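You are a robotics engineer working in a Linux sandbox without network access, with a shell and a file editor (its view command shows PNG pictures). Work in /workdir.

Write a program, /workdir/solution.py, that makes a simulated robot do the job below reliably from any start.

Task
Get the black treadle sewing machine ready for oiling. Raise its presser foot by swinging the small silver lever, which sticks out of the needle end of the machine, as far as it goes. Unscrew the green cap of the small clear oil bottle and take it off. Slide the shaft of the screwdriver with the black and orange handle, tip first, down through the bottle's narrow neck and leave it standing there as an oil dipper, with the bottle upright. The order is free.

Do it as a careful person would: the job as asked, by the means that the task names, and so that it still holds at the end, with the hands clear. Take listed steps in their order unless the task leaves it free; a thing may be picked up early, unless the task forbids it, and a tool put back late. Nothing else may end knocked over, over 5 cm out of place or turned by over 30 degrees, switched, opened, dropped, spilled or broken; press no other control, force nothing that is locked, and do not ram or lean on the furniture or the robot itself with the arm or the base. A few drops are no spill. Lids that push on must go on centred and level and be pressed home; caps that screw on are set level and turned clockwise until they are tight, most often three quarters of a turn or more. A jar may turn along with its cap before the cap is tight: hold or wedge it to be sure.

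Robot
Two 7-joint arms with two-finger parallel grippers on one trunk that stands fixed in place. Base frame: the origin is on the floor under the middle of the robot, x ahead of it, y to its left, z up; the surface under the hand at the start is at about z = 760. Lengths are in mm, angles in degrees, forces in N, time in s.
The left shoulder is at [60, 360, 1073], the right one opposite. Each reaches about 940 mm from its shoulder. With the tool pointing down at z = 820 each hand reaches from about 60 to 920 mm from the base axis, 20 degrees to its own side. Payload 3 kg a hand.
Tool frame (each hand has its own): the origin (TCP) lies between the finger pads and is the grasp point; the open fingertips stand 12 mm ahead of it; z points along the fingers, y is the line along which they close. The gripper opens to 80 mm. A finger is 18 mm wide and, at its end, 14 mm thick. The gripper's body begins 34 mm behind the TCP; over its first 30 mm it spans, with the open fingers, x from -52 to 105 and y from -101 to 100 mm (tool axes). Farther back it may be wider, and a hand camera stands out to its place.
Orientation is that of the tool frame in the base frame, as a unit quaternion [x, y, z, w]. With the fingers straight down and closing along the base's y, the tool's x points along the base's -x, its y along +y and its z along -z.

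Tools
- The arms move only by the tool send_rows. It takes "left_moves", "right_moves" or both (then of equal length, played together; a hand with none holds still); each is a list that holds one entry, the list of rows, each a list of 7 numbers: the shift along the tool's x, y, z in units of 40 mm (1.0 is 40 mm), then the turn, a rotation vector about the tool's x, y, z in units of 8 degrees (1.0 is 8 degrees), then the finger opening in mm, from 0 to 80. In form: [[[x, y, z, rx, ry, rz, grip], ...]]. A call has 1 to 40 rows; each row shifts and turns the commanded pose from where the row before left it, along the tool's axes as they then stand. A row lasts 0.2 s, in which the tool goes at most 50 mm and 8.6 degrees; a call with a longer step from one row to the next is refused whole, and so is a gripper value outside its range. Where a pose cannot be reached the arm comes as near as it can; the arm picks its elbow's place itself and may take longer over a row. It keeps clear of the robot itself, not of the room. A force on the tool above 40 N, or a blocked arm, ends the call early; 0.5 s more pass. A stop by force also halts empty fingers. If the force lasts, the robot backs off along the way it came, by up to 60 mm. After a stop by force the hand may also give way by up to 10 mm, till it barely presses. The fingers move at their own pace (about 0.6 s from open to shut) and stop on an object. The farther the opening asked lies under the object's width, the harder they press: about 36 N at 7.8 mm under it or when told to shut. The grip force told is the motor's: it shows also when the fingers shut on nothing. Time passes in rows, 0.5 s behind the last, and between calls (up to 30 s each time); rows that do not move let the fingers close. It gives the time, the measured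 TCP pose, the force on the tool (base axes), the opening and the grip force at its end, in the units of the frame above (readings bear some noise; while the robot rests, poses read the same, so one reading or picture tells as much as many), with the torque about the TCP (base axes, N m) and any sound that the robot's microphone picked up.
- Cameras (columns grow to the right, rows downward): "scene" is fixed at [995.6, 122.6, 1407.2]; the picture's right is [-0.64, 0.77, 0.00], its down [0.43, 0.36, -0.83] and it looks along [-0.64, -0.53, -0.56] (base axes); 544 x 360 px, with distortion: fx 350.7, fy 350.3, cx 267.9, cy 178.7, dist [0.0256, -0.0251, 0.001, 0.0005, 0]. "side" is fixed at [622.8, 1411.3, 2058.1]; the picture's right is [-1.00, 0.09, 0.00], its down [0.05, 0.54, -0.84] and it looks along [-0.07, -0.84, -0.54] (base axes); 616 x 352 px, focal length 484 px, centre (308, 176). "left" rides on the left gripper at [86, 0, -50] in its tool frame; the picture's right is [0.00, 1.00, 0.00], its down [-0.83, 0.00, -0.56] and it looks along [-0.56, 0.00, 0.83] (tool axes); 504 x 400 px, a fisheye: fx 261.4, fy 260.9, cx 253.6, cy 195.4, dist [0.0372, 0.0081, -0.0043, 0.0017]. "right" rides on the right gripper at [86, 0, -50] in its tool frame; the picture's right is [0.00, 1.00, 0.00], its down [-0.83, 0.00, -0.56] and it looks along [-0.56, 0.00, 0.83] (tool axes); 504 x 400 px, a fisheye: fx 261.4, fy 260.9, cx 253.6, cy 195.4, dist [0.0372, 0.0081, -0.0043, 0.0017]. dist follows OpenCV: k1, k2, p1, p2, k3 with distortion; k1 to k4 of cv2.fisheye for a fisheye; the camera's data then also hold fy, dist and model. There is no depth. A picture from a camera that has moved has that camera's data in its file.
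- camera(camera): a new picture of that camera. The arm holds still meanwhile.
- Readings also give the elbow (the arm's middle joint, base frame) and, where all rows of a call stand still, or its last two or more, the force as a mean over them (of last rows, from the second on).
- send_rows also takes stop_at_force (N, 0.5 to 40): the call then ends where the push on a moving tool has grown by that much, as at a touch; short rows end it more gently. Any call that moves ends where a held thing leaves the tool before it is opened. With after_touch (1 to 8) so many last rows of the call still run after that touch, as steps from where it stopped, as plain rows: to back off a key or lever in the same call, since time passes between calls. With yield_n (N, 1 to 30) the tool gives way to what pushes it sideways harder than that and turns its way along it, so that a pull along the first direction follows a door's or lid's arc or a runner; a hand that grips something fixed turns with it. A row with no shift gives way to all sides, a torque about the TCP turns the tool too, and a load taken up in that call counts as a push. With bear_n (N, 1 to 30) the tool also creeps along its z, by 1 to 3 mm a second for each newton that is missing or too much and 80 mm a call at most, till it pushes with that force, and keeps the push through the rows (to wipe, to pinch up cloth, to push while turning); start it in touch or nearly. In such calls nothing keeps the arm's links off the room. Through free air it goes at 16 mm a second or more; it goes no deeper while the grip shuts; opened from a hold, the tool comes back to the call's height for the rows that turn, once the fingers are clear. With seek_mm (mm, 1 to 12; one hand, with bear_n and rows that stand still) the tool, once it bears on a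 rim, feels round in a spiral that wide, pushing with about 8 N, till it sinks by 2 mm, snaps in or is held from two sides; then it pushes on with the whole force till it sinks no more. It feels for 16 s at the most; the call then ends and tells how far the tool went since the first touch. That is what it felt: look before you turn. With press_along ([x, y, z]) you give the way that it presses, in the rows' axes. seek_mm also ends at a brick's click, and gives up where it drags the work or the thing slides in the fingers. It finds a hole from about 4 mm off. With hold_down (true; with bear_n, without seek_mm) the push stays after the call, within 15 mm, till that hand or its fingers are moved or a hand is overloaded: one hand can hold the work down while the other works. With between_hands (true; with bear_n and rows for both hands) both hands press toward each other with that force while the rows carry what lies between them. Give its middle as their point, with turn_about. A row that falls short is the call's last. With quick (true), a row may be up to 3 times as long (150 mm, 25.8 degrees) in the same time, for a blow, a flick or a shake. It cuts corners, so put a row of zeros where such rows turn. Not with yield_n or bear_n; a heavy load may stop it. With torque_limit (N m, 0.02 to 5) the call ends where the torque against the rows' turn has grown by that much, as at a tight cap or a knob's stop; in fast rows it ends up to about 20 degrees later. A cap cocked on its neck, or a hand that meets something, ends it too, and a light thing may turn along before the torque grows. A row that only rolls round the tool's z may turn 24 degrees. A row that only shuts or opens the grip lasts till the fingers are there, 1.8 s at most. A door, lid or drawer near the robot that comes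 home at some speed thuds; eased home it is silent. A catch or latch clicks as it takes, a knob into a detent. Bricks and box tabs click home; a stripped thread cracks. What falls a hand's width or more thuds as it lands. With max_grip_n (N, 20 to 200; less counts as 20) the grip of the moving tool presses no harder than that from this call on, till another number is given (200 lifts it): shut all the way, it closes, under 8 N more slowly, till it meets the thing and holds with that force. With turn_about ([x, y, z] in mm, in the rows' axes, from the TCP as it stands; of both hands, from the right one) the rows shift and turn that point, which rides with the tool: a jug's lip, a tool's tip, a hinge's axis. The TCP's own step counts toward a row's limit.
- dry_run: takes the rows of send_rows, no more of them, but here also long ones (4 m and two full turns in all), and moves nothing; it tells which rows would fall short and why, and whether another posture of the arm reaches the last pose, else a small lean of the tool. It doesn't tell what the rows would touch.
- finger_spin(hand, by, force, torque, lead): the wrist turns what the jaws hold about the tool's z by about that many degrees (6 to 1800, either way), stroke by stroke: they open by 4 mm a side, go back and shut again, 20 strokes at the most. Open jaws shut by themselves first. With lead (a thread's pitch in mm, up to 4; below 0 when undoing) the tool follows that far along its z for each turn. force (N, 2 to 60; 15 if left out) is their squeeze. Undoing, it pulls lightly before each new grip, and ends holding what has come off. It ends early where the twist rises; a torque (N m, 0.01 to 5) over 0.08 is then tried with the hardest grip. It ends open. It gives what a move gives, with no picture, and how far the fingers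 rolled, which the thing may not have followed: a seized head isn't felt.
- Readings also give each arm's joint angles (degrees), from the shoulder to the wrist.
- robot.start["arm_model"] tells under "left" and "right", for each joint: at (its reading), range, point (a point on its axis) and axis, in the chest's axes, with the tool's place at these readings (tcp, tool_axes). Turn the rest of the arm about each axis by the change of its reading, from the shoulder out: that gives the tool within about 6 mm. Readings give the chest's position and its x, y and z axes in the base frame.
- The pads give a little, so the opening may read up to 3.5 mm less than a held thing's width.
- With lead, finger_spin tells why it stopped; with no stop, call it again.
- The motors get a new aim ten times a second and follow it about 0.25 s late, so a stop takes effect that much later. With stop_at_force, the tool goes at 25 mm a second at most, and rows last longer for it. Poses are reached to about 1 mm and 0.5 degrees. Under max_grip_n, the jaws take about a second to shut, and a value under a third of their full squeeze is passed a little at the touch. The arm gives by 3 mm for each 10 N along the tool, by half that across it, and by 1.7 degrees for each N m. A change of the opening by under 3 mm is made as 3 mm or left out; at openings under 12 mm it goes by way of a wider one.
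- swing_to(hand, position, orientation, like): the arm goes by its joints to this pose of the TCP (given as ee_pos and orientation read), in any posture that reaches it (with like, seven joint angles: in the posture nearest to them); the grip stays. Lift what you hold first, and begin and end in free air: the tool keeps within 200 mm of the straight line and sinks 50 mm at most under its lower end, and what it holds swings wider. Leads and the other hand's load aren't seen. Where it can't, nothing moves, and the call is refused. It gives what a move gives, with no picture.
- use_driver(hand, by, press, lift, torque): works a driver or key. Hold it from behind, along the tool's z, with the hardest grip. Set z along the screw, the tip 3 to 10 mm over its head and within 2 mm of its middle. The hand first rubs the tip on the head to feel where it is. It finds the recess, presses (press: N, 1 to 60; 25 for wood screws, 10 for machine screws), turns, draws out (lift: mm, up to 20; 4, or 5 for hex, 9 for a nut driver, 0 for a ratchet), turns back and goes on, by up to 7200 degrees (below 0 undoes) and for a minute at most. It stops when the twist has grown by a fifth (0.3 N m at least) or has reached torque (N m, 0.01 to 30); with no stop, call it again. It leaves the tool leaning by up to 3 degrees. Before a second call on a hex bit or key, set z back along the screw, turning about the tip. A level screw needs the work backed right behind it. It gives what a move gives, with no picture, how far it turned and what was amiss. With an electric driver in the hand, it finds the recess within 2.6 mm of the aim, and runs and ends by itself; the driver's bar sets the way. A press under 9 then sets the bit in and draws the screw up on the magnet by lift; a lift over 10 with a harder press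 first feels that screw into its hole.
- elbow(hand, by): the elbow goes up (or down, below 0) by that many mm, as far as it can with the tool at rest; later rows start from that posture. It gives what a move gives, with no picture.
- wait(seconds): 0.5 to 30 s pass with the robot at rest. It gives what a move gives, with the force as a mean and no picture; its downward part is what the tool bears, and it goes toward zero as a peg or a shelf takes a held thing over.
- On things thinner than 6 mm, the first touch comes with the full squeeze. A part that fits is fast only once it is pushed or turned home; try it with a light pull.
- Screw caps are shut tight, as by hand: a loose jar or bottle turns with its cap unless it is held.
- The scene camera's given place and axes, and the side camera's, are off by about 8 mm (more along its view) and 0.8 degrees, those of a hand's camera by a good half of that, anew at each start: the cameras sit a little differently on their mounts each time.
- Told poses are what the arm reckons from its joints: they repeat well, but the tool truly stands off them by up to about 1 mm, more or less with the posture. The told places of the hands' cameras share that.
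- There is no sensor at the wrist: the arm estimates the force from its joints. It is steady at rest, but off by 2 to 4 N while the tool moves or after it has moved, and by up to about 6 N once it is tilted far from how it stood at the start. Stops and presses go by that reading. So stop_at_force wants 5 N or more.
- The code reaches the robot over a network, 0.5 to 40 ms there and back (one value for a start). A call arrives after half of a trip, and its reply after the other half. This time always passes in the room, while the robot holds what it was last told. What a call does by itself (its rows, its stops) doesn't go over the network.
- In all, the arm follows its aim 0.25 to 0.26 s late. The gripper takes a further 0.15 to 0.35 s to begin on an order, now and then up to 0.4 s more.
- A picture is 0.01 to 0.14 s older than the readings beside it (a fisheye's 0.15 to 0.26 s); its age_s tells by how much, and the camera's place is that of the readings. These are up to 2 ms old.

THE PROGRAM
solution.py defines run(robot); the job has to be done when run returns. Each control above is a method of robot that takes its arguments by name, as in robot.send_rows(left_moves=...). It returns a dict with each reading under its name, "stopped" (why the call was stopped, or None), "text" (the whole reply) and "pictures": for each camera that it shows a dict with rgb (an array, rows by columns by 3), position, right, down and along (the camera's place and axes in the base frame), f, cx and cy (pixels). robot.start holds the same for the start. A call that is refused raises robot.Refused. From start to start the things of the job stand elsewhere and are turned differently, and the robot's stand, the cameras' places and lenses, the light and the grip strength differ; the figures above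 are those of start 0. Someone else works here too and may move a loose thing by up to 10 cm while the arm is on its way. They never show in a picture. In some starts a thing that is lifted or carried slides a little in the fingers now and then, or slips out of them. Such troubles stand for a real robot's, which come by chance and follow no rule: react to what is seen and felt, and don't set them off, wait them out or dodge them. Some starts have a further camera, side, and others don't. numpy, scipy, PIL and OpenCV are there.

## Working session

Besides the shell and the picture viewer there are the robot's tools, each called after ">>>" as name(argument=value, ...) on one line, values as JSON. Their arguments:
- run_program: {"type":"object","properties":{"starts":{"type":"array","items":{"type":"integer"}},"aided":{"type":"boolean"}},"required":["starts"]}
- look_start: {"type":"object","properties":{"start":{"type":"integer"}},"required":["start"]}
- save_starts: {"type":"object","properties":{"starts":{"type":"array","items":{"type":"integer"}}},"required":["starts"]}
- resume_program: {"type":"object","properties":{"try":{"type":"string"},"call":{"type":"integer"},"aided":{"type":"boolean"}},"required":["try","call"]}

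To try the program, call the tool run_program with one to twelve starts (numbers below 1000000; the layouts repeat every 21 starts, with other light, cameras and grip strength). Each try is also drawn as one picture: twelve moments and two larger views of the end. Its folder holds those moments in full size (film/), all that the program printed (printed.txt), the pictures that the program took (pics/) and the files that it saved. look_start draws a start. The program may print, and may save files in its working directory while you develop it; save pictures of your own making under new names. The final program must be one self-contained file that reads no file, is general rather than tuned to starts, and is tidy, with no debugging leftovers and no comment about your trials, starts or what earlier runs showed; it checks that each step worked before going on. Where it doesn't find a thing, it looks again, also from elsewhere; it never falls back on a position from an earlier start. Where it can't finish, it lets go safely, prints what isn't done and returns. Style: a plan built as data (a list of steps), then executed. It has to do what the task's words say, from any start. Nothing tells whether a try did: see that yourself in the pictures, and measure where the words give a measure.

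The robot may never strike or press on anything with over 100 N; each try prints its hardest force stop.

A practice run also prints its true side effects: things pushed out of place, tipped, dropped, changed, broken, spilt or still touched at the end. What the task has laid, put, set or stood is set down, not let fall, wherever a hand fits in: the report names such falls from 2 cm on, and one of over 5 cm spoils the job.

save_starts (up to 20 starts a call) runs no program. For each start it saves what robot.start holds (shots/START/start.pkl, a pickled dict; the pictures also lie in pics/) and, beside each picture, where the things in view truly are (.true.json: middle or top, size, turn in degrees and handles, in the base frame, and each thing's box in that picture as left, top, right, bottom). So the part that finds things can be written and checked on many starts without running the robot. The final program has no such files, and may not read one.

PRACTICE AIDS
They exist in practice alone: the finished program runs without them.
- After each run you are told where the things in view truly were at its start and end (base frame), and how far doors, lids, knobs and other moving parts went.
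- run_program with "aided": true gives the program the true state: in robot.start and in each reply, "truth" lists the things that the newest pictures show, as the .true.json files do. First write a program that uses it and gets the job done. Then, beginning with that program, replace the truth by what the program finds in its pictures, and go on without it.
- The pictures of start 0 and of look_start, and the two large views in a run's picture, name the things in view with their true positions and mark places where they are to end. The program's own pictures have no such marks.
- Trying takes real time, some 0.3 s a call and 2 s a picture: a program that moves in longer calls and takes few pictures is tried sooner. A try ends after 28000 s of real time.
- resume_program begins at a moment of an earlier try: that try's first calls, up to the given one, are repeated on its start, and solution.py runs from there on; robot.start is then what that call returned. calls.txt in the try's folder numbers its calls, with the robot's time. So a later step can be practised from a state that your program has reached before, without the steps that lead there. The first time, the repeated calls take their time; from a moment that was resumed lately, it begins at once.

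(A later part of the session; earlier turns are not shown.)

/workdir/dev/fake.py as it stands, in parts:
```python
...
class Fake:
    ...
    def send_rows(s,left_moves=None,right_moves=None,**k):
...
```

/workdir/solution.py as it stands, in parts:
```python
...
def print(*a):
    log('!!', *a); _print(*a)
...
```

```bash
cd /workdir && sed -n 88,100p runs/019_start6/calls.txt | cut -c1-220; cut -c1-150 runs/016_start6/log.txt | grep -v 'truth [CDL]' | sed -n '/leave the bottle/,$p' | grep -v 'swing ' | head -90; cat dev/fk.sh; sed -n 1,200p dev/fake.py 2>/dev/null | head -150
```

```text
88 164.5 s camera
89 165.7 s send_rows
90 166.7 s wait
91 166.7 s camera
92 170.2 s send_rows
93 171.7 s send_rows
94 175.0 s send_rows
95 176.3 s send_rows
96 177.7 s send_rows
97 180.2 s send_rows
98 182.7 s swing_to
99 183.7 s wait
100 183.7 s camera
== leave the bottle in its place
   travel the bottle 11 best 51
      truth B [595.0, -345.0, 836.0] yaw -121.0 tilt 2  
      truth B [598.0, -342.0, 836.0] yaw -126.0 tilt 2  
      truth B [598.0, -344.0, 836.0] yaw -129.0 tilt 2  
      truth B [598.0, -340.0, 836.0] yaw -134.0 tilt 2  
      truth B [598.0, -343.0, 836.0] yaw -137.0 tilt 2  
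      truth B [594.0, -344.0, 836.0] yaw -142.0 tilt 2  
      truth B [598.0, -343.0, 836.0] yaw -145.0 tilt 2  
81 173.3 R2367 r send_ 2  [ 559.7 -240.   878.9] w 79.5 F [-0.9 -0.8 -2.4]   
      truth B [597.0, -339.0, 836.0] yaw -148.0 tilt 2  
      truth B [593.0, -340.0, 836.0] yaw -150.0 tilt 2  
83 174.3 R2397 r camer   [ 559.7 -240.   878.9] w 79.5 F [-0.9 -0.8 -2.4]   
   > find_oil 7 ('err', array([ 0.3, -4.2, -0. ]))
84 175.7 R2440 r send_ 4  [ 573.2 -285.4  828.6] w 79.5 F [-2.1  0.9 -1.4]   
      truth B [596.0, -339.0, 836.0] yaw -153.0 tilt 2  
85 178.8 R2528 r send_ 13 9 [ 594.1 -343.3  818.2] w 79.5 F [-1.9  1.2 -3. ]   
      truth B [592.0, -342.0, 836.0] yaw -159.0 tilt 2  
86 180.6 R2557 r send_ 2  [ 594.  -343.4  818.2] w 51.0 F [-1.7  1.2 -3. ]   
      truth B [594.0, -344.0, 836.0] yaw -159.0 tilt 2  
87 183.9 R2581 r send_ 14  [ 682.4 -417.3  830.6] w 51.0 F [-2.   0.6 -4.3]   
      truth B [682.0, -418.0, 848.0] yaw -159.0 tilt 2  
88 185.2 R2592 r send_ 4  [ 682.3 -417.2  819.2] w 51.0 F [-1.9  0.4 -4. ]   
      truth B [682.0, -418.0, 837.0] yaw -159.0 tilt 2  
89 186.3 R2616 r send_ 2  [ 682.4 -417.2  819.2] w 80.1 F [-1.8  0.3 -2.7]   
      truth B [684.0, -416.0, 835.0] yaw -159.0 tilt 0  
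90 188.8 R2680 r send_ 10  [ 645.8 -318.5  879.2] w 80.1 F [-2.2 -1.5 -3.7]   
      truth B [681.0, -416.0, 836.0] yaw -157.0 tilt 2  
== look into the neck
   travel a good view 242 best 79
      truth B [686.0, -415.0, 836.0] yaw -154.0 tilt 2  
      truth B [685.0, -418.0, 836.0] yaw -152.0 tilt 2  
93 191.9 R2765 r camer   [ 674.1 -370.2  955.4] w 80.1 F [-1.7  0.3 -1.2]   
   > find_neck 8 ('err', array([-1.7, -1.2,  0. ]))
== pick up the screwdriver
   travel the screwdriver 10 best 84
      truth B [683.0, -419.0, 836.0] yaw -148.0 tilt 2  
      truth B [681.0, -418.0, 836.0] yaw -144.0 tilt 2  
      truth B [681.0, -413.0, 836.0] yaw -140.0 tilt 2  
      truth B [684.0, -413.0, 836.0] yaw -137.0 tilt 2  
      truth B [686.0, -417.0, 836.0] yaw -135.0 tilt 2  
100 200.3 R3009 r camer   [762.8 -96.  884.6] w 80.1 F [-0.4 -0.6  0.7]   
      truth B [686.0, -415.0, 836.0] yaw -135.0 tilt 2  
   > find_lying_driver 9 ('err', array([-3.1,  0. , -0.9]), 'tip', array([-3.4,  0.5, -0.9]))
101 201.7 R3052 r send_ 4  [776.1 -84.8 811.5] w 56.1 F [-1.1  0.6 -0.4]   
      truth B [682.0, -413.0, 836.0] yaw -132.0 tilt 2  
102 203.6 R3103 r send_ 7 9 [781.  -81.3 777. ] w 56.1 F [-0.9 -0.3  1.3]   
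      truth B [686.0, -414.0, 836.0] yaw -128.0 tilt 2  
103 204.9 R3138 r send_ 2  [781.  -81.2 776.7] w 32.7 F [-0.5  0.2  1. ]   
      truth B [685.0, -418.0, 836.0] yaw -126.0 tilt 2  
104 206.4 R3180 r send_ 5  [777.2 -83.6 825.3] w 32.7 F [-1.3  0.2 -1.6]   
== stand the screwdriver in the bottle
   travel the bottle's neck 3 best 102
105 214.3 R3399 r send_ 30  [ 682.8 -417.2 1093. ] w 32.7 F [-1.9  0.7 -4.4]   
      truth B [681.0, -414.0, 836.0] yaw -103.0 tilt 2  
      truth B [684.0, -418.0, 836.0] yaw -100.0 tilt 2  
      truth B [684.0, -413.0, 836.0] yaw -97.0 tilt 2  
      truth B [686.0, -416.0, 836.0] yaw -95.0 tilt 2  
110 220.6 R3566 r camer   [ 682.5 -417.  1092.9] w 32.7 F [-1.2  0.1 -4.6]   
      truth B [685.0, -418.0, 836.0] yaw -93.0 tilt 2  
112 221.7 R3595 l camer   [ 685.8 -196.4 1031.3] w 80.1 F [ 3.1 -0.7 -0.7]   
   > find_oil 10 ('err', array([-1.9,  5.8,  0. ]))
   > find_raised_driver 11 ('err', array([ 3.3,  8. , -3.1]), 'tip', array([ 5.1,  6.2, -3.1]))
113 222.7 R3623 r send_ 1  [ 678.6 -425.3 1092.4] w 32.7 F [-1.6  0.2 -4.5]   
      truth B [683.0, -419.0, 836.0] yaw -91.0 tilt 2  
      truth B [680.0, -416.0, 836.0] yaw -89.0 tilt 2  
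115 223.7 R3651 r camer   [ 678.3 -425.7 1092.7] w 32.7 F [-1.2 -0.2 -4.2]   
      truth B [681.0, -414.0, 836.0] yaw -87.0 tilt 2  
117 224.7 R3677 l camer   [ 685.9 -196.6 1031.2] w 80.1 F [ 3.3 -0.8 -0.8]   
   > find_oil 12 ('err', array([7.9, 5.3, 0. ]))
   > find_raised_driver 13 ('err', array([ 3.4,  9.5, -4. ]), 'tip', array([ 5.3,  8.9, -4.1]))
118 225.8 R3703 r send_ 1  [ 682.1 -427.  1093.3] w 32.7 F [-1.6 -0.1 -4.7]   
      truth B [685.0, -413.0, 836.0] yaw -83.0 tilt 2  
120 226.8 R3729 r camer   [ 681.9 -427.  1093.4] w 32.7 F [-1.6 -0.1 -4.7]   
      truth B [686.0, -415.0, 836.0] yaw -80.0 tilt 2  
122 227.8 R3758 l camer   [ 685.9 -196.6 1031.2] w 80.1 F [ 3.3 -1.3 -0.8]   
   > find_oil 14 ('err', array([-0.5, -0.8,  0. ]))
   > find_raised_driver 15 ('err', array([ 2.2,  9.3, -3.1]), 'tip', array([ 1.6,  8.7, -3.1]))
123 229.3 R3793 r send_ 3  [ 681.4 -426.5 1079.9] w 32.7 F [-1.4  0.3 -4.3]   
      truth B [686.0, -417.0, 836.0] yaw -78.0 tilt 2  
124 231.4 R3838 r send_ 8 7 [ 681.3 -427.4 1065.6] w 32.7 F [-1.3 -0.1 -0.6]   
      truth B [683.0, -414.0, 835.0] yaw -76.0 tilt 1  
125 232.4 R3845 r send_ 17 8 [ 681.8 -426.7 1065.5] w 32.7 F [-1.4 -0.7 -2.3]  stopped in row 2 (right hand): the force on the tool changed by as much
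126 233.5 R3853 r send_ 3  [ 681.  -425.4 1092.6] w 32.7 F [-2.6  0.8 -5.4]   
      truth B [683.0, -416.0, 835.0] yaw -76.0 tilt 0  
128 234.5 R3861 r camer   [ 680.9 -425.4 1092.6] w 32.7 F [-2.7  0.8 -5.1]   
130 235.6 R3870 l camer   [ 685.9 -196.6 1031.2] w 80.1 F [ 3.5 -2.1 -0.4]   
   > find_oil 16 ('err', array([3. , 4.5, 0. ]))
   > find_raised_driver 17 ('err', array([ 2.7,  8.5, -3.6]), 'tip', array([ 2.9,  5.8, -3.6]))
131 236.7 R3877 r send_ 2  [ 681.  -425.7 1081.7] w 32.7 F [-1.6 -0.4 -4.3]   
export OMP_NUM_THREADS=1 OPENBLAS_NUM_THREADS=1; cd /workdir
printf '%s\n' "$@" | xargs -P2 -I{} sh -c 'python3 dev/fake.py {} > /tmp/fk{} 2>&1'
for n in "$@"; do grep -v 'ready for oiling' /tmp/fk$n | uniq -c | sed 's/^ *1 //' | tail -8; done
"""kinematic stand-in"""
import lib
from lib import *
G=lib.__dict__
class Refused(Exception): pass
class Fake:
    Refused=Refused
    def __init__(s,n):
        s.start=start_of(n);s.T=truth_of(n);s.K={h:Kinematics(h,s.start) for h in ('left','right')};s.q={h:np.array(s.start[h+'_joint angles']) for h in s.K}
        s.cmd={h:pose_in(s.start,h) for h in s.K};s.w={h:80. for h in s.K};s.calls=0;s.pics=0;s.hold={h:None for h in s.K}
        o,yaw=machine_of(s.T['treadle machine foot lever']);s.m=Machine(at_height(o,0),yaw);s.b=at_height(s.T['hair oil bottle']['centre'],TABLE)
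        D=s.T['cross screwdriver'];s.d=Driver(at_height(D['centre'],DRIVER_LEVEL),unit(heading(D['yaw'])-UP*DRIVER_SLOPE));s.log=[];s.path=0;s.d0=s.d;s.c=None;s.slips=eval(os.environ.get('SLIPS','{}'))
    def rep(s,stopped=None):
        s.calls+=1;r={'stopped':stopped,'text':''}
        for h,K in s.K.items():
            (p,),(R,)=K.tool(s.q[h][None]);r[h+'_ee_pos']=p;r[h+'_orientation']=Rotation.from_matrix(R).as_quat();r[h+'_joint angles']=s.q[h];r[h+'_width']=s.w[h];r[h+'_wrist_force']=[0,0,0]
        return r
    def jaw(s,h,w):
        p,R=s.cmd[h]
        if w>0: s.w[h]=w;s.hold[h]=None;return
        if s.hold[h]: return
        s.w[h]=0
        if norm(p-at_height(s.b,820))<12: s.w[h]=49.5;s.hold[h]=('b',s.b-p)
        elif norm(p-at_height(s.b,912))<8: s.w[h]=33;s.hold[h]=('c',)
        else:
            a=(p-s.d.collar)@s.d.direction
            if norm(p-s.d.collar-a*s.d.direction)<12: s.w[h]=31 if a<0 else 5;s.hold[h]=('d',grip_of(s.d,(p,R)))
    def go(s,h,p,R):
        s.cmd[h]=(p,R);K=s.K[h]
        s.q[h]=np.clip(K.follow(s.q[h][None],p[None],R[None])[0],K.limits[:,0],K.limits[:,1])
        if s.hold[h] and s.hold[h][0]=='b': s.b=at_height(p+s.hold[h][1],TABLE)
        if s.hold[h] and s.hold[h][0]=='d': s.d=held_driver(s.hold[h][1],(p,R))
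    def slip(s,h):
        if s.hold[h] and s.hold[h][0] in s.slips and s.cmd[h][0][2]>(925 if s.hold[h][0]=='c' else 830):
            s.slips[s.hold[h][0]]-=1
            if s.slips[s.hold[h][0]]==0:
                if s.hold[h][0]=='d': s.d=Driver(s.d0.collar+[8,12,0],turn(UP,15)@s.d0.direction)
                else: s.c=at_height(s.cmd[h][0],TABLE)
                s.hold[h]=None;s.w[h]=0;return True
    def send_rows(s,left_moves=None,right_moves=None,**k):
        h='left' if left_moves else 'right';rows=(left_moves or right_moves)[0];assert len(rows)<=40
        for r in np.array(rows):
            assert norm(r[:3])*40<=50 and norm(r[3:6])*8<=(8.6 if np.abs(r[:5]).max()>0 else 24)
            if s.slip(h): return s.rep('the held thing left the tool')
            s.jaw(h,r[6]);p,R=s.cmd[h];s.go(h,p+R@r[:3]*40,R@Rotation.from_rotvec(r[3:6]*8,degrees=True).as_matrix())
            if k.get('stop_at_force') and s.hold[h] and s.hold[h][0]=='d' and norm(s.d.collar-at_height(s.b,909))<3: return s.rep('force')
            if k.get('stop_at_force') and min(norm(lever_pose(s.m,R,f,51)[0]-s.cmd[h][0]) for f in (1,-1))<2.5: return s.rep('force')
        return s.rep()
    def swing_to(s,hand,position,orientation,like):
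        s.path+=np.abs(s.q[hand]-like).max();s.q[hand]=np.array(like);s.go(hand,np.array(position),Rotation.from_quat(orientation).as_matrix());return s.rep()
    def wait(s,seconds): return s.rep()
    def camera(s,camera): s.pics+=1;return {**s.rep(),'pictures':{camera:s.start0[camera]}}
    def finger_spin(s,hand,by,**k):
        for i in range(10):
            p,R=s.cmd[hand];s.go(hand,p,R@turn(UP,by/10))
        return s.rep()
def patch(F):
    G['find_cap']=lambda p,m,level=901:(F.b+UP*141 if F.c is None else None) if level>800 else F.c;G['find_open_bottle']=lambda *a:F.b;G['find_lying_driver']=lambda *a:F.d;G['find_held_driver']=lambda *a:F.d;G['shows_grip']=lambda *a:True;G['slide_between']=lambda *a:0;G['find_dipper']=lambda *a:F.d if F.d.collar[2]>900 else None;G['find_neck']=lambda *a:F.b+UP*150
def trial(n,verbose=False):
    F=Fake(n);F.start0=dict(F.start['pictures'])
    G['find_lens']=lambda *a:LENS;G['find_machine']=lambda *a:F.m
    patch(F)
    o=[]
    if not hasattr(Job,'t0'): Job.t0=Job.travel
    def travel(job,choices,purpose):
        c=Job.t0(job,choices,purpose)
        if 'view' not in purpose or verbose: o.append(f"{purpose[4:9]}:{c.arm.name[0]}{c.merit:.0f}{'>' if c.lead else '/'}{len(choices)}")
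        return c
    Job.travel=travel
    b0=G['bring_over_neck']
    def b(job,arm):
        r=b0(job,arm);o.append('W' if len(r[1])>0 else 'BLIND');
        if len(r[1])>0:
            e=arm.partner.pose;v=at_height(job.bottle,950)-e[0]-e[1]@LENS[0];o.append(f"d{norm(v):.0f},a{abs(wrap(bearing(v)-r[0])):.0f},p{-np.degrees(np.arcsin(unit(v)[2])):.0f}")
        return r
    G['bring_over_neck']=b
    t=time.time();run(F);print(n,*o,'calls',F.calls,'pics',F.pics,'deg',int(F.path),'t',round(time.time()-t))
if __name__=='__main__':
    for n in sys.argv[1:]: trial(int(n))
```

```bash
cd /workdir && grep -H '> slide\|> shows.*False\|find_held\|!! ' runs/019*/log.txt | grep -v 'ready for\|start6' | cut -c6-150; grep -H '> slide\|find_held\|raised' runs/017*/log.txt | cut -c6-150 | head -40
```

```text
019_start0/log.txt:   > slide 11 1.5 [ 1.1  1.3 -0.6] [ 1.   4.2 -2.6]
019_start12/log.txt:   > slide 11 2.5 [-2.2 -0.9 -1.3] [-2.3 -2.7 -2.1]
019_start13/log.txt:   > slide 12 10.0 [ 1.9  0.2 -0.8] [ 2.1  0.4 -1.4]
019_start13/log.txt:   > find_held_driver 13 ('err', array([ 0.8, -2.3,  0.4]), 'tip', array([0.3, 0.5, 0.4]))
019_start15/log.txt:!! stand the screwdriver in the bottle: the screwdriver slipped out of the left hand
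019_start15/log.txt:   > slide 16 0.5 [ 0.3 -0.9  7. ] [ 2.2 -2.6 20.6]
019_start19/log.txt:   > slide 11 3.5 [ 0.9  0.7 -0.9] [ 1.   3.  -0.8]
019_start2/log.txt:   > slide 11 6.5 [-0.6 -0.7 -1.9] [-0.6 -0.7 -1.8]
019_start20/log.txt:   > slide 11 11.5 [-1.2  0.7 -3.9] [-1.   2.5 -9.4]
019_start20/log.txt:   > find_held_driver 12 ('err', array([-0.3, -1.7, -0.5]), 'tip', array([-1.8, -2.9, -0.6]))
019_start3/log.txt:!! pick up the screwdriver: the screwdriver did not come between the fingers
019_start3/log.txt:!! pick up the screwdriver: the screwdriver is not where it was
019_start3/log.txt:   > slide 13 3.5 [ 3.6  3.6 -1.7] [3.9 9.7 0.1]
019_start8/log.txt:   > slide 11 4.0 [0.7 0.2 0. ] [ 0.7  0.5 -0.2]
017_start10/log.txt:   > slide 14 2.0 [ 1.8  1.4 -1.5] [ 2.2  4.6 -2.7]
017_start11/log.txt:   > slide 20 0.0 [ 2.1 -3.6  2. ] [  3.2 -11.1   9.1]
017_start14/log.txt:   > slide 16 4.5 [-1.7  0.5  2. ] [-2.   1.9  2.8]
017_start16/log.txt:   > slide 14 3.5 [-2.1  0.1 -1.6] [-2.   0.3 -0.1]
017_start17/log.txt:   > slide 11 4.0 [ 2.7  0.2 -1.3] [ 2.7  0.4 -1.4]
017_start18/log.txt:   > slide 15 1.0 [ 0.3  1.2 -1.6] [ 0.6  3.1 -2.2]
017_start20/log.txt:   > slide 13 2.0 [-0.2  4.3  1. ] [-2.3 11.3  7.4]
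017_start9/log.txt:   > slide 18 2.0 [ 0.   1.6 -1.9] [ 0.1  3.7 -3.2]
```

```bash
cd /workdir && cut -c1-170 runs/019_start3/log.txt | grep -v ' swing ' | sed -n '/== pick up/,$p' | head -70; echo ------; cut -c1-170 runs/019_start15/log.txt | grep -v ' swing ' | sed -n '/== pick up/,$p' | head -50
```

```text
== pick up the screwdriver
   travel the screwdriver 20 best 92
71 116.4 R779 l camer   [707.7  59.5 884.3] w 80.0 F [-0.1  4.3  0. ]   
   > find_lying_driver 8 ('err', array([-3. , -0.2, -0.9]), 'tip', array([-3. ,  0. , -0.9]))
72 117.9 R790 l send_ 4  [693.3  54.8 811.3] w 48.0 F [-1.2  4.   0.7]   
      truth D [686.0, 31.0, 775.0] yaw -156.0 tilt 0  [[737.0, 54.0, 775.0]]
73 119.6 R802 l send_ 7 9 [692.   53.8 796.1] w 47.7 F [-0.2  1.1  1.4]  stopped in row 6 (left hand): the force on the tool changed by as much as was asked; the c 
74 121.1 R811 l send_ 2  [691.1  53.  797.6] w 0.0 F [0.4 2.  3.8]   
      truth D [683.0, 37.0, 775.0] yaw -156.0 tilt 23  [[735.0, 60.0, 775.0]]
!! pick up the screwdriver: the screwdriver did not come between the fingers
== pick up the screwdriver
   travel the screwdriver 20 best 96
75 124.8 R839 l send_ 2  [690.7  51.4 800.3] w 48.3 F [-3.1  1.9  4.3]   
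      truth D [690.0, 22.0, 776.0] yaw -156.0 tilt 36  [[741.0, 45.0, 777.0]]
76 126.8 R853 l send_ 7  [704.9  59.7 884.3] w 48.3 F [-1.4  0.1 -2. ]   
      truth D [691.0, 20.0, 776.0] yaw -156.0 tilt 43  [[742.0, 43.0, 777.0]]
78 129.0 R869 l send_ 2  [705.3  60.6 884.8] w 80.0 F [-2.3  1.7 -2.1]   
80 130.0 R878 l camer   [705.3  60.6 884.8] w 80.0 F [-2.2  1.7 -2.1]   
   > find_lying_driver 9 ('err', array([-5. ,  1.8, -0.9]), 'tip', array([-7. ,  6.6, -0.9]))
!! pick up the screwdriver: the screwdriver is not where it was
== clear the hands
== pick up the screwdriver
   travel the screwdriver 20 best 81
88 144.1 R984 l camer   [732.8  39.5 885.9] w 80.0 F [-0.4  2.8 -2. ]   
   > find_lying_driver 10 ('err', array([-4.8,  1.9, -0.9]), 'tip', array([-7.1,  7.6, -0.9]))
89 145.6 R995 l send_ 4  [733.3  39.7 810.9] w 48.0 F [-1.3  1.9 -0.8]   
90 147.6 R1009 l send_ 7 9 [732.6  39.7 775.7] w 48.0 F [0.8 2.4 1. ]   
91 148.9 R1017 l send_ 2  [732.7  39.9 775.7] w 33.0 F [1.2 2.2 1.2]   
93 149.9 R1026 l camer   [732.7  39.9 775.7] w 33.0 F [1.2 2.2 1.2]   
   > shows 11 True
94 151.2 R1034 l send_ 4  [732.8  40.2 815.5] w 33.0 F [-1.2  2.6 -2.3]   
      truth D [690.0, 21.0, 815.0] yaw -156.0 tilt 43  [[742.0, 44.0, 817.0]]
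== stand the screwdriver in the bottle
   travel the bottle's neck 4 best 115
95 157.8 R1074 l send_ 19  [ 691.9  -86.7 1081.8] w 33.0 F [ 0.2  1.2 -0.5]   
      truth D [689.0, -90.0, 1035.0] yaw -114.0 tilt 86  [[691.0, -87.0, 1092.0]]
100 164.5 R1116 r camer   [ 717.9 -230.  1026.9] w 50.2 F [1.  1.9 2.1]   
   > find_open_bottle 12 ('err', array([ 0.9, -1.9,  0. ]))
102 165.5 R1125 l camer   [ 691.3  -86.7 1082.1] w 33.0 F [0.5 0.5 0.2]   
   > slide 13 3.5 [ 3.6  3.6 -1.7] [3.9 9.7 0.1]
103 166.2 R1129 l send_ 1  [ 691.3  -86.7 1082.1] w 33.0 F [0.5 0.5 0.2]   
104 167.2 R1136 l send_ 2  [ 691.4  -86.7 1070.3] w 33.0 F [0.  1.8 2.5]   
      truth D [689.0, -90.0, 1024.0] yaw -113.0 tilt 86  [[691.0, -87.0, 1080.0]]
105 169.3 R1149 l send_ 8 7 [ 691.6  -86.8 1054. ] w 33.0 F [-0.8  2.   1.7]   
      truth D [689.0, -91.0, 1007.0] yaw -114.0 tilt 86  [[691.0, -87.0, 1064.0]]
106 173.2 R1175 l send_ 17 8 [690.1 -86.9 970.7] w 32.3 F [-1.1 -0.5  1.9]   
      truth D [689.0, -91.0, 924.0] yaw -112.0 tilt 86  [[690.0, -87.0, 980.0]]
107 176.5 R1197 l send_ 15 7 [690.4 -87.1 956.4] w 32.3 F [-2.  -0.7  2. ]  stopped in row 14 (left hand): the force on the tool changed by as much as was asked; the  
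      truth D [689.0, -91.0, 910.0] yaw -112.0 tilt 86  [[690.0, -87.0, 966.0]]
109 177.5 R1209 r camer   [ 717.7 -230.2 1026.8] w 50.2 F [1.4 2.6 1.8]   
   > find_open_bottle 14 ('err', array([ 0.8, -0.8,  0. ]))
110 179.0 R1219 l send_ 2  [690.4 -87.1 956.3] w 79.7 F [-1.8 -0.8  1.9]   
      truth D [689.0, -90.0, 909.0] yaw -148.0 tilt 81  [[698.0, -84.0, 965.0]]
111 180.5 R1228 l send_ 5  [ 623.2 -104.7  959.8] w 79.7 F [-0.4  1.   1.6]   
113 181.5 R1236 l camer   [ 623.5 -104.8  959.6] w 79.7 F [-0.4  1.   1.7]   
115 182.6 R1245 r camer   [ 717.7 -230.2 1026.8] w 50.2 F [1.4 2.5 1.8]   
   > find_dipper 15 ('err', array([ 0.6,  6.9, -4. ]), 'tip', array([ 0. , 17.9, -4.3]))
== clear the hands
!! The machine is ready for oiling.
------
== pick up the screwdriver
   travel the screwdriver 10 best 93
60 111.9 R763 l send_ 2  [618.8 299.7 886.1] w 79.9 F [0.5 0.9 1. ]   
62 112.9 R770 l camer   [618.7 299.8 886.1] w 79.9 F [0.4 0.9 1. ]   
   > find_lying_driver 8 ('err', array([ 1.1,  0.9, -0.9]), 'tip', array([ 1.4, -0.2, -0.9]))
63 114.5 R777 l send_ 4  [619.  298.2 811.6] w 47.8 F [-0.8  0.   1. ]   
64 116.4 R786 l send_ 7 9 [619.6 298.5 776.8] w 47.8 F [0.1 0.4 1.5]   
65 117.8 R793 l send_ 2  [619.9 298.5 776.6] w 32.7 F [-0.1  0.3  1.3]   
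67 118.8 R802 l camer   [619.9 298.5 776.6] w 32.7 F [-0.2  0.3  1.3]   
   > shows 9 True
68 120.2 R811 l send_ 4  [618.9 298.  816.2] w 32.7 F [ 1.8  0.2 -1.9]   
      truth D [678.0, 310.0, 815.0] yaw 11.0 tilt 0  [[623.0, 299.0, 815.0]]
== stand the screwdriver in the bottle
   travel the bottle's neck 4 best 118
69 125.7 R847 l send_ 31  [620.1 298.2 927.3] w 0.0 F [-0.6 -2.  -0.9]  stopped in row 7 (left hand): the held thing left the tool; the commanded pose is now the  
      truth D [642.0, 349.0, 768.0] yaw 12.0 tilt 171  [[587.0, 337.0, 775.0]]
!! stand the screwdriver in the bottle: the screwdriver slipped out of the left hand
== find the screwdriver
   travel a good view 553 best 82
      truth D [641.0, 350.0, 768.0] yaw 12.0 tilt 173  [[586.0, 338.0, 775.0]]
72 129.1 R873 l camer   [ 607.9  194.8 1021.5] w 0.0 F [ 0.4 -0.3  1.1]   
   > find_dipper 10 None
   > find_lying_driver 11 ('err', array([-3.4,  1. , -0.9]), 'tip', array([-3.3,  0.8, -0.9]))
== look into the neck
   travel a good view 638 best 78
75 133.8 R912 l camer   [611.8 -23.4 957.9] w 0.0 F [-1.   0.3  1. ]   
   > find_neck 12 ('err', array([-2.2,  1.1,  0. ]))
== pick up the screwdriver
   travel the screwdriver 10 best 73
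77 139.5 R954 l send_ 2  [588.9 339.7 885.3] w 79.9 F [0.5 0.3 1.3]   
79 140.5 R964 l camer   [588.9 339.7 885.2] w 79.9 F [0.5 0.3 1.3]   
   > find_lying_driver 13 ('err', array([ 0.1,  1.4, -0.9]), 'tip', array([-0.1,  2.4, -0.9]))
80 142.1 R975 l send_ 4  [592.8 339.8 811.2] w 47.8 F [1.  0.6 1. ]   
81 144.0 R989 l send_ 7 9 [593.1 339.6 775.1] w 47.8 F [0.5 0.8 1.4]   
82 145.8 R1001 l send_ 2  [593.1 339.6 775.2] w 32.7 F [0.5 0.7 1.3]   
84 146.9 R1009 l camer   [593.1 339.6 775.2] w 32.7 F [0.3 0.7 1.2]   
   > shows 14 True
85 148.2 R1018 l send_ 4  [593.  339.6 815.5] w 32.7 F [ 0.8  0.3 -1. ]   
      truth D [641.0, 349.0, 808.0] yaw 12.0 tilt 173  [[586.0, 338.0, 815.0]]
== stand the screwdriver in the bottle
   travel the bottle's neck 6 best 108
      truth D [708.0, 192.0, 944.0] yaw 31.0 tilt 151  [[661.0, 164.0, 955.0]]
      truth D [683.0, 30.0, 1091.0] yaw 33.0 tilt 121  [[643.0, 4.0, 1122.0]]
      truth D [593.0, -52.0, 1030.0] yaw 4.0 tilt 92  [[587.0, -52.0, 1087.0]]
      truth D [579.0, -59.0, 1033.0] yaw -92.0 tilt 87  [[580.0, -55.0, 1089.0]]
93 164.1 R1133 r camer   [ 426.8  -17.3 1006.7] w 79.9 F [-2.5  0.2  1.6]   
   > find_open_bottle 15 ('err', array([ 4.8, -1.6,  0. ]))
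95 165.2 R1145 l camer   [ 579.3  -54.1 1081.6] w 32.1 F [-0.6 -2.1 -0.3]   
   > slide 16 0.5 [ 0.3 -0.9  7. ] [ 2.2 -2.6 20.6]
96 166.0 R1151 l send_ 1  [ 579.3  -54.1 1081.6] w 32.1 F [-0.7 -2.1 -0.2]   
```

```bash
cd /workdir && cp solution.py dev/sol_019.py && cat > dev/probe_wob.py <<'E'
import numpy as np, time
from scipy.spatial.transform import Rotation
def run(robot):
    S=dict(robot.start); R=Rotation.from_quat(S['right_orientation']).as_matrix(); T0=time.time()
    st={'o':0.0,'B':None}
    def note(tag,r):
        for t in r.get('truth') or []:
            if t['name']=='hair oil bottle': st['B']=t
        B=st['B']; print(tag,'t%.1f R%.0f'%(r['clock'],time.time()-T0),'z',r['right_ee_pos'][2],'w',r['right_width'],'Fz',r['right_wrist_force'][2],B and (B['centre'],B['yaw'],B['tilt']),flush=True)
    def jaw(o):
        st['o']=o; note('  jaw%g'%o,robot.send_rows(right_moves=[[[0]*6+[o]]*2],max_grip_n=30))
    def dz(d,n=3):
        note('  dz%g'%d,robot.send_rows(right_moves=[[[*(R.T@[0,0,d/n/40]).tolist(),0,0,0,st['o']]]*n]))
    def wait(s): note('  wait',robot.wait(seconds=s))
    def wobbles():
        wait(1.5); y=st['B']['yaw']; wait(0.7); return st['B']['tilt']>=1
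    def trigger():
        for k in range(4):
            if st['B']['tilt']>=1: return True
            print('trigger',k); jaw(0); dz(2+k,1); note('  tilt',robot.send_rows(right_moves=[[[0,0,0,0,0.2,0,0]]])); jaw(80)
            note('  back',robot.send_rows(right_moves=[[[0,0,0,0,-0.2,0,80]]])); dz(-2-k,1); wobbles()
        return st['B']['tilt']>=1
    print('A as is'); jaw(80); print(wobbles())
    def cage():
        jaw(54); wait(1.5); jaw(80)
    def press():
        jaw(0); dz(-2.5); jaw(54); wait(1); jaw(80); dz(2.5,1)
    def press_fast():
        jaw(0); dz(-2.5); jaw(80); dz(2.5,1)
    def regrip():
        jaw(0); jaw(54); wait(1); jaw(80)
    for f in (cage,press,regrip,press_fast,press,cage):
        if not trigger(): print('no wobble'); break
        print('TEST',f.__name__); f(); print('RESULT',f.__name__,wobbles())
        if time.time()-T0>2400: break
E
cp dev/probe_wob.py solution.py
```

```text
(no output)
```

>>> resume_program(try="019_start6", call=95, aided=true)

```text
start 6: the program ran to its end; ended at 284 s after 86 calls; force stops 0; side effects: none; picture: runs/020_start6/film.png
truly, at the start (base frame, mm): treadle machine foot lever middle [815.0, -248.0, 885.0], turned to 0.0 degrees (shut 0.0, open 50.0); hair oil bottle middle [682.0, -416.0, 835.0], turned -112.0 degrees; cross screwdriver middle [731.0, -113.0, 775.0], turned -149.0 degrees; thread cop middle [609.0, -568.0, 921.0], turned -90.0 degrees; hair oil cap middle [682.0, -416.0, 908.0], turned -112.0 degrees; thread cop middle [654.0, -546.0, 921.0], turned -90.0 degrees; thread cop middle [610.0, -563.0, 876.0], turned -90.0 degrees; thread cop middle [650.0, -596.0, 921.0], turned -90.0 degrees; thread cop middle [658.0, -548.0, 876.0],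 turned -90.0 degrees; tall plastic jar middle [638.0, -570.0, 887.0], turned -90.0 degrees; thread cop middle [611.0, -559.0, 831.0], turned -90.0 degrees; thread cop middle [646.0, -598.0, 876.0], turned -90.0 degrees; thread cop middle [661.0, -552.0, 831.0], turned -90.0 degrees; thread cop middle [642.0, -598.0, 831.0], turned -90.0 degrees; thread cop middle [613.0, -555.0, 786.0], turned -90.0 degrees
truly, at the end (base frame, mm): treadle machine foot lever middle [823.0, -248.0, 847.0], turned to 50.0 degrees (shut 0.0, open 50.0); hair oil bottle middle [688.0, -428.0, 835.0], turned -125.0 degrees; cross screwdriver middle [731.0, -113.0, 775.0], turned -149.0 degrees; bobbin middle [770.0, -415.0, 771.0], turned -90.0 degrees; thread cop middle [661.0, -552.0, 831.0], turned -90.0 degrees; thread cop middle [663.0, -555.0, 786.0], turned -90.0 degrees; thread cop middle [658.0, -548.0, 876.0], turned -90.0 degrees; thread cop middle [613.0, -555.0, 786.0], turned -90.0 degrees; thread cop middle [611.0, -559.0, 831.0], turned -90.0 degrees; treadle machine stitch dial middle [802.0, -525.0, 839.0], turned to 0.0 degrees (shut 0.0, open 140.0); tall plastic jar middle [638.0, -570.0, 887.0], turned -90.0 degrees; thread cop middle [654.0, -546.0, 921.0], turned -90.0 degrees; thread cop middle [610.0, -563.0, 876.0], turned -90.0 degrees; thread cop middle [642.0, -598.0, 831.0], turned -90.0 degrees; thread cop middle [638.0, -599.0, 786.0], turned -90.0 degrees; thread cop middle [646.0, -598.0, 876.0], turned -90.0 degrees
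truly, parts that move: treadle machine foot lever turns from 0 (shut) to 50 (open) degrees: 0 at the start, 0 to 50 on the way, 50 at the end; treadle machine needle bar slides from 0 (shut) to 28 (open) mm: 0 at the start, 0 to 0 on the way, 0 at the end; treadle machine presser foot slides from 0 (shut) to 12 (open) mm: 0 at the start, 0 to 11.5 on the way, 11.5 at the end; treadle machine stitch dial turns from 0 (shut) to 140 (open) degrees: 0 at the start, 0 to 0 on the way, 0 at the end; treadle machine hand wheel turns from 0 (shut) to 360 (open) degrees: 0 at the start, 0 to 0 on the way, 0 at the end
-125.0, 0)
  dz2 t248.9 R1835 z 819.5 w 49.8 Fz -4.5 ([685.0, -422.0, 837.0], -125.0, 0)
  tilt t249.6 R1840 z 819.8 w 49.8 Fz -5.4 ([685.0, -422.0, 837.0], -125.0, 1)
  jaw80 t250.9 R1847 z 819.9 w 79.8 Fz -3.8 ([686.0, -424.0, 835.0], -125.0, 0)
  back t251.6 R1851 z 820.0 w 79.8 Fz -4.2 ([686.0, -424.0, 835.0], -125.0, 0)
  dz-2 t252.3 R1855 z 817.7 w 79.8 Fz -3.3 ([686.0, -424.0, 835.0], -125.0, 0)
  wait t254.3 R1865 z 817.9 w 79.8 Fz -3.3 ([686.0, -424.0, 835.0], -125.0, 0)
  wait t255.5 R1872 z 818.0 w 79.8 Fz -3.3 ([686.0, -424.0, 835.0], -125.0, 0)
trigger 1
  jaw0 t257.8 R1886 z 817.9 w 49.8 Fz -3.3 ([686.0, -424.0, 835.0], -125.0, 0)
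  dz3 t258.5 R1892 z 820.6 w 49.8 Fz -4.5 ([686.0, -424.0, 838.0], -125.0, 0)
  tilt t259.2 R1897 z 820.1 w 49.8 Fz -4.2 ([685.0, -424.0, 837.0], -125.0, 2)
  jaw80 t260.5 R1905 z 821.1 w 79.8 Fz -3.1 ([686.0, -426.0, 835.0], -125.0, 0)
  back t261.2 R1909 z 821.2 w 79.8 Fz -3.7 ([686.0, -426.0, 835.0], -125.0, 0)
  dz-3 t261.9 R1913 z 817.9 w 79.8 Fz -2.5 ([686.0, -426.0, 835.0], -125.0, 0)
  wait t263.9 R1923 z 818.0 w 79.8 Fz -2.6 ([686.0, -426.0, 835.0], -125.0, 0)
  wait t265.1 R1930 z 818.0 w 79.8 Fz -2.6 ([686.0, -426.0, 835.0], -125.0, 0)
trigger 2
  jaw0 t266.9 R1942 z 818.0 w 49.5 Fz -2.8 ([686.0, -426.0, 835.0], -125.0, 0)
  dz4 t267.6 R1947 z 821.4 w 49.5 Fz -5.3 ([686.0, -425.0, 838.0], -125.0, 0)
  tilt t268.4 R1953 z 820.9 w 49.5 Fz -5.1 ([687.0, -425.0, 838.0], -125.0, 2)
  jaw80 t269.7 R1962 z 822.1 w 80.1 Fz -3.9 ([687.0, -426.0, 835.0], -125.0, 0)
  back t270.4 R1967 z 822.2 w 80.1 Fz -3.9 ([687.0, -426.0, 835.0], -125.0, 0)
  dz-4 t271.1 R1971 z 817.4 w 80.1 Fz -3.1 ([687.0, -426.0, 835.0], -125.0, 0)
  wait t273.1 R1982 z 817.5 w 80.1 Fz -3.0 ([687.0, -426.0, 835.0], -125.0, 0)
  wait t274.3 R1990 z 817.6 w 80.1 Fz -3.0 ([687.0, -426.0, 835.0], -125.0, 0)
trigger 3
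  jaw0 t276.1 R2002 z 817.6 w 49.5 Fz -2.9 ([687.0, -427.0, 835.0], -125.0, 0)
  dz5 t276.9 R2008 z 822.4 w 49.5 Fz -5.3 ([687.0, -427.0, 840.0], -125.0, 0)
  tilt t277.6 R2014 z 822.6 w 49.5 Fz -5.5 ([687.0, -426.0, 840.0], -125.0, 2)
  jaw80 t278.9 R2022 z 822.7 w 80.1 Fz -4.1 ([688.0, -428.0, 835.0], -125.0, 0)
  back t279.6 R2026 z 822.8 w 80.1 Fz -3.8 ([688.0, -428.0, 835.0], -125.0, 0)
  dz-5 t280.3 R2030 z 817.8 w 80.1 Fz -2.3 ([688.0, -428.0, 835.0], -125.0, 0)
  wait t282.3 R2040 z 818.1 w 80.1 Fz -2.3 ([688.0, -428.0, 835.0], -125.0, 0)
  wait t283.5 R2045 z 818.1 w 80.1 Fz -2.3 ([688.0, -428.0, 835.0], -125.0, 0)
no wobble
```

```bash
cd /workdir; head -62 runs/020_start6/printed.txt | cut -c1-100
```

```text
A as is
  jaw80 t177.6 R71 z 817.6 w 79.8 Fz -2.8 ([683.0, -417.0, 835.0], -112.0, 1)
  wait t179.7 R199 z 817.6 w 79.8 Fz -2.8 ([682.0, -415.0, 836.0], -110.0, 2)
  wait t180.9 R283 z 817.6 w 79.8 Fz -2.7 ([683.0, -420.0, 836.0], -108.0, 2)
True
TEST cage
  jaw54 t182.2 R358 z 817.6 w 54.0 Fz -2.7 ([682.0, -418.0, 835.0], -109.0, 0)
  wait t184.2 R367 z 817.6 w 54.0 Fz -2.7 ([682.0, -418.0, 835.0], -109.0, 0)
  jaw80 t185.3 R392 z 817.6 w 79.8 Fz -2.7 ([682.0, -418.0, 835.0], -109.0, 0)
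  wait t187.3 R402 z 817.6 w 79.8 Fz -2.8 ([682.0, -418.0, 835.0], -109.0, 0)
  wait t188.5 R408 z 817.6 w 79.8 Fz -2.7 ([682.0, -418.0, 835.0], -109.0, 0)
RESULT cage False
trigger 0
  jaw0 t190.5 R442 z 817.6 w 50.4 Fz -2.9 ([682.0, -418.0, 835.0], -109.0, 0)
  dz2 t191.2 R448 z 819.6 w 50.4 Fz -4.4 ([682.0, -418.0, 837.0], -109.0, 0)
  tilt t191.9 R453 z 819.9 w 50.4 Fz -4.6 ([682.0, -417.0, 837.0], -109.0, 2)
  jaw80 t193.3 R479 z 820.0 w 79.5 Fz -3.3 ([683.0, -419.0, 835.0], -109.0, 0)
  back t194.0 R483 z 819.7 w 79.5 Fz -2.6 ([683.0, -419.0, 835.0], -109.0, 0)
  dz-2 t194.7 R487 z 818.0 w 79.5 Fz -2.4 ([683.0, -419.0, 835.0], -109.0, 0)
  wait t196.7 R497 z 818.1 w 79.5 Fz -2.4 ([683.0, -419.0, 835.0], -109.0, 0)
  wait t197.9 R504 z 818.1 w 79.5 Fz -2.4 ([683.0, -419.0, 835.0], -109.0, 0)
trigger 1
  jaw0 t199.7 R534 z 818.1 w 50.7 Fz -2.0 ([683.0, -419.0, 835.0], -109.0, 0)
  dz3 t200.4 R539 z 820.4 w 50.7 Fz -4.4 ([683.0, -419.0, 837.0], -109.0, 0)
  tilt t201.1 R545 z 821.0 w 50.7 Fz -4.2 ([682.0, -419.0, 838.0], -109.0, 1)
  jaw80 t202.4 R574 z 820.8 w 79.5 Fz -3.1 ([683.0, -420.0, 835.0], -109.0, 0)
  back t203.2 R578 z 821.2 w 79.5 Fz -2.7 ([683.0, -420.0, 835.0], -109.0, 0)
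  dz-3 t203.9 R583 z 817.8 w 79.5 Fz -2.2 ([683.0, -420.0, 835.0], -109.0, 0)
  wait t205.9 R595 z 817.5 w 79.5 Fz -2.2 ([683.0, -420.0, 835.0], -109.0, 0)
  wait t207.1 R603 z 817.5 w 79.5 Fz -2.2 ([683.0, -420.0, 835.0], -109.0, 0)
trigger 2
  jaw0 t208.9 R637 z 817.5 w 50.7 Fz -2.1 ([683.0, -420.0, 835.0], -109.0, 0)
  dz4 t209.6 R643 z 821.5 w 50.7 Fz -4.6 ([683.0, -420.0, 839.0], -109.0, 0)
  tilt t210.3 R649 z 821.5 w 50.7 Fz -4.6 ([683.0, -420.0, 839.0], -109.0, 2)
  jaw80 t211.8 R715 z 821.7 w 79.8 Fz -3.4 ([685.0, -424.0, 836.0], -109.0, 2)
  back t212.5 R763 z 822.1 w 79.8 Fz -3.7 ([684.0, -424.0, 836.0], -110.0, 1)
  dz-4 t213.2 R813 z 817.4 w 79.8 Fz -2.5 ([686.0, -420.0, 836.0], -111.0, 2)
  wait t215.3 R943 z 817.6 w 79.8 Fz -2.7 ([687.0, -420.0, 836.0], -114.0, 2)
  wait t216.5 R1029 z 817.6 w 79.8 Fz -2.6 ([687.0, -421.0, 836.0], -117.0, 2)
TEST press
  jaw0 t218.3 R1092 z 817.5 w 50.7 Fz -2.6 ([684.0, -421.0, 835.0], -116.0, 0)
  dz-2.5 t219.4 R1102 z 817.5 w 50.7 Fz 2.6 ([684.0, -421.0, 835.0], -117.0, 0)
  jaw54 t221.2 R1157 z 817.5 w 53.7 Fz -2.7 ([682.0, -421.0, 835.0], -117.0, 1)
  wait t222.7 R1196 z 817.5 w 53.7 Fz -2.6 ([683.0, -421.0, 835.0], -117.0, 0)
  jaw80 t224.0 R1203 z 817.5 w 79.8 Fz -2.6 ([683.0, -421.0, 835.0], -117.0, 0)
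  dz2.5 t224.8 R1207 z 817.5 w 79.8 Fz -2.6 ([683.0, -421.0, 835.0], -117.0, 0)
  wait t226.8 R1220 z 817.5 w 79.8 Fz -2.5 ([683.0, -421.0, 835.0], -117.0, 0)
  wait t228.0 R1229 z 817.5 w 79.8 Fz -2.5 ([683.0, -421.0, 835.0], -117.0, 0)
RESULT press False
trigger 0
  jaw0 t230.0 R1264 z 817.5 w 50.7 Fz -2.7 ([684.0, -421.0, 835.0], -117.0, 0)
  dz2 t230.7 R1271 z 819.3 w 50.7 Fz -4.3 ([684.0, -421.0, 837.0], -117.0, 0)
  tilt t231.6 R1279 z 819.5 w 50.7 Fz -4.3 ([684.0, -421.0, 837.0], -117.0, 1)
  jaw80 t232.9 R1347 z 819.6 w 79.8 Fz -2.9 ([684.0, -421.0, 835.0], -117.0, 1)
  back t233.6 R1405 z 819.6 w 79.8 Fz -3.7 ([686.0, -423.0, 836.0], -118.0, 1)
  dz-2 t234.3 R1463 z 817.6 w 79.8 Fz -2.6 ([686.0, -421.0, 836.0], -118.0, 2)
  wait t236.3 R1609 z 817.7 w 79.8 Fz -2.7 ([685.0, -425.0, 836.0], -122.0, 2)
  wait t237.5 R1694 z 817.7 w 79.8 Fz -2.7 ([684.0, -425.0, 836.0], -124.0, 2)
TEST regrip
  jaw0 t239.0 R1759 z 817.6 w 49.8 Fz -2.7 ([685.0, -423.0, 835.0], -125.0, 1)
  jaw54 t240.3 R1768 z 817.6 w 53.7 Fz -2.7 ([685.0, -422.0, 835.0], -125.0, 0)
  wait t241.8 R1776 z 817.6 w 53.7 Fz -2.8 ([685.0, -422.0, 835.0], -125.0, 0)
```

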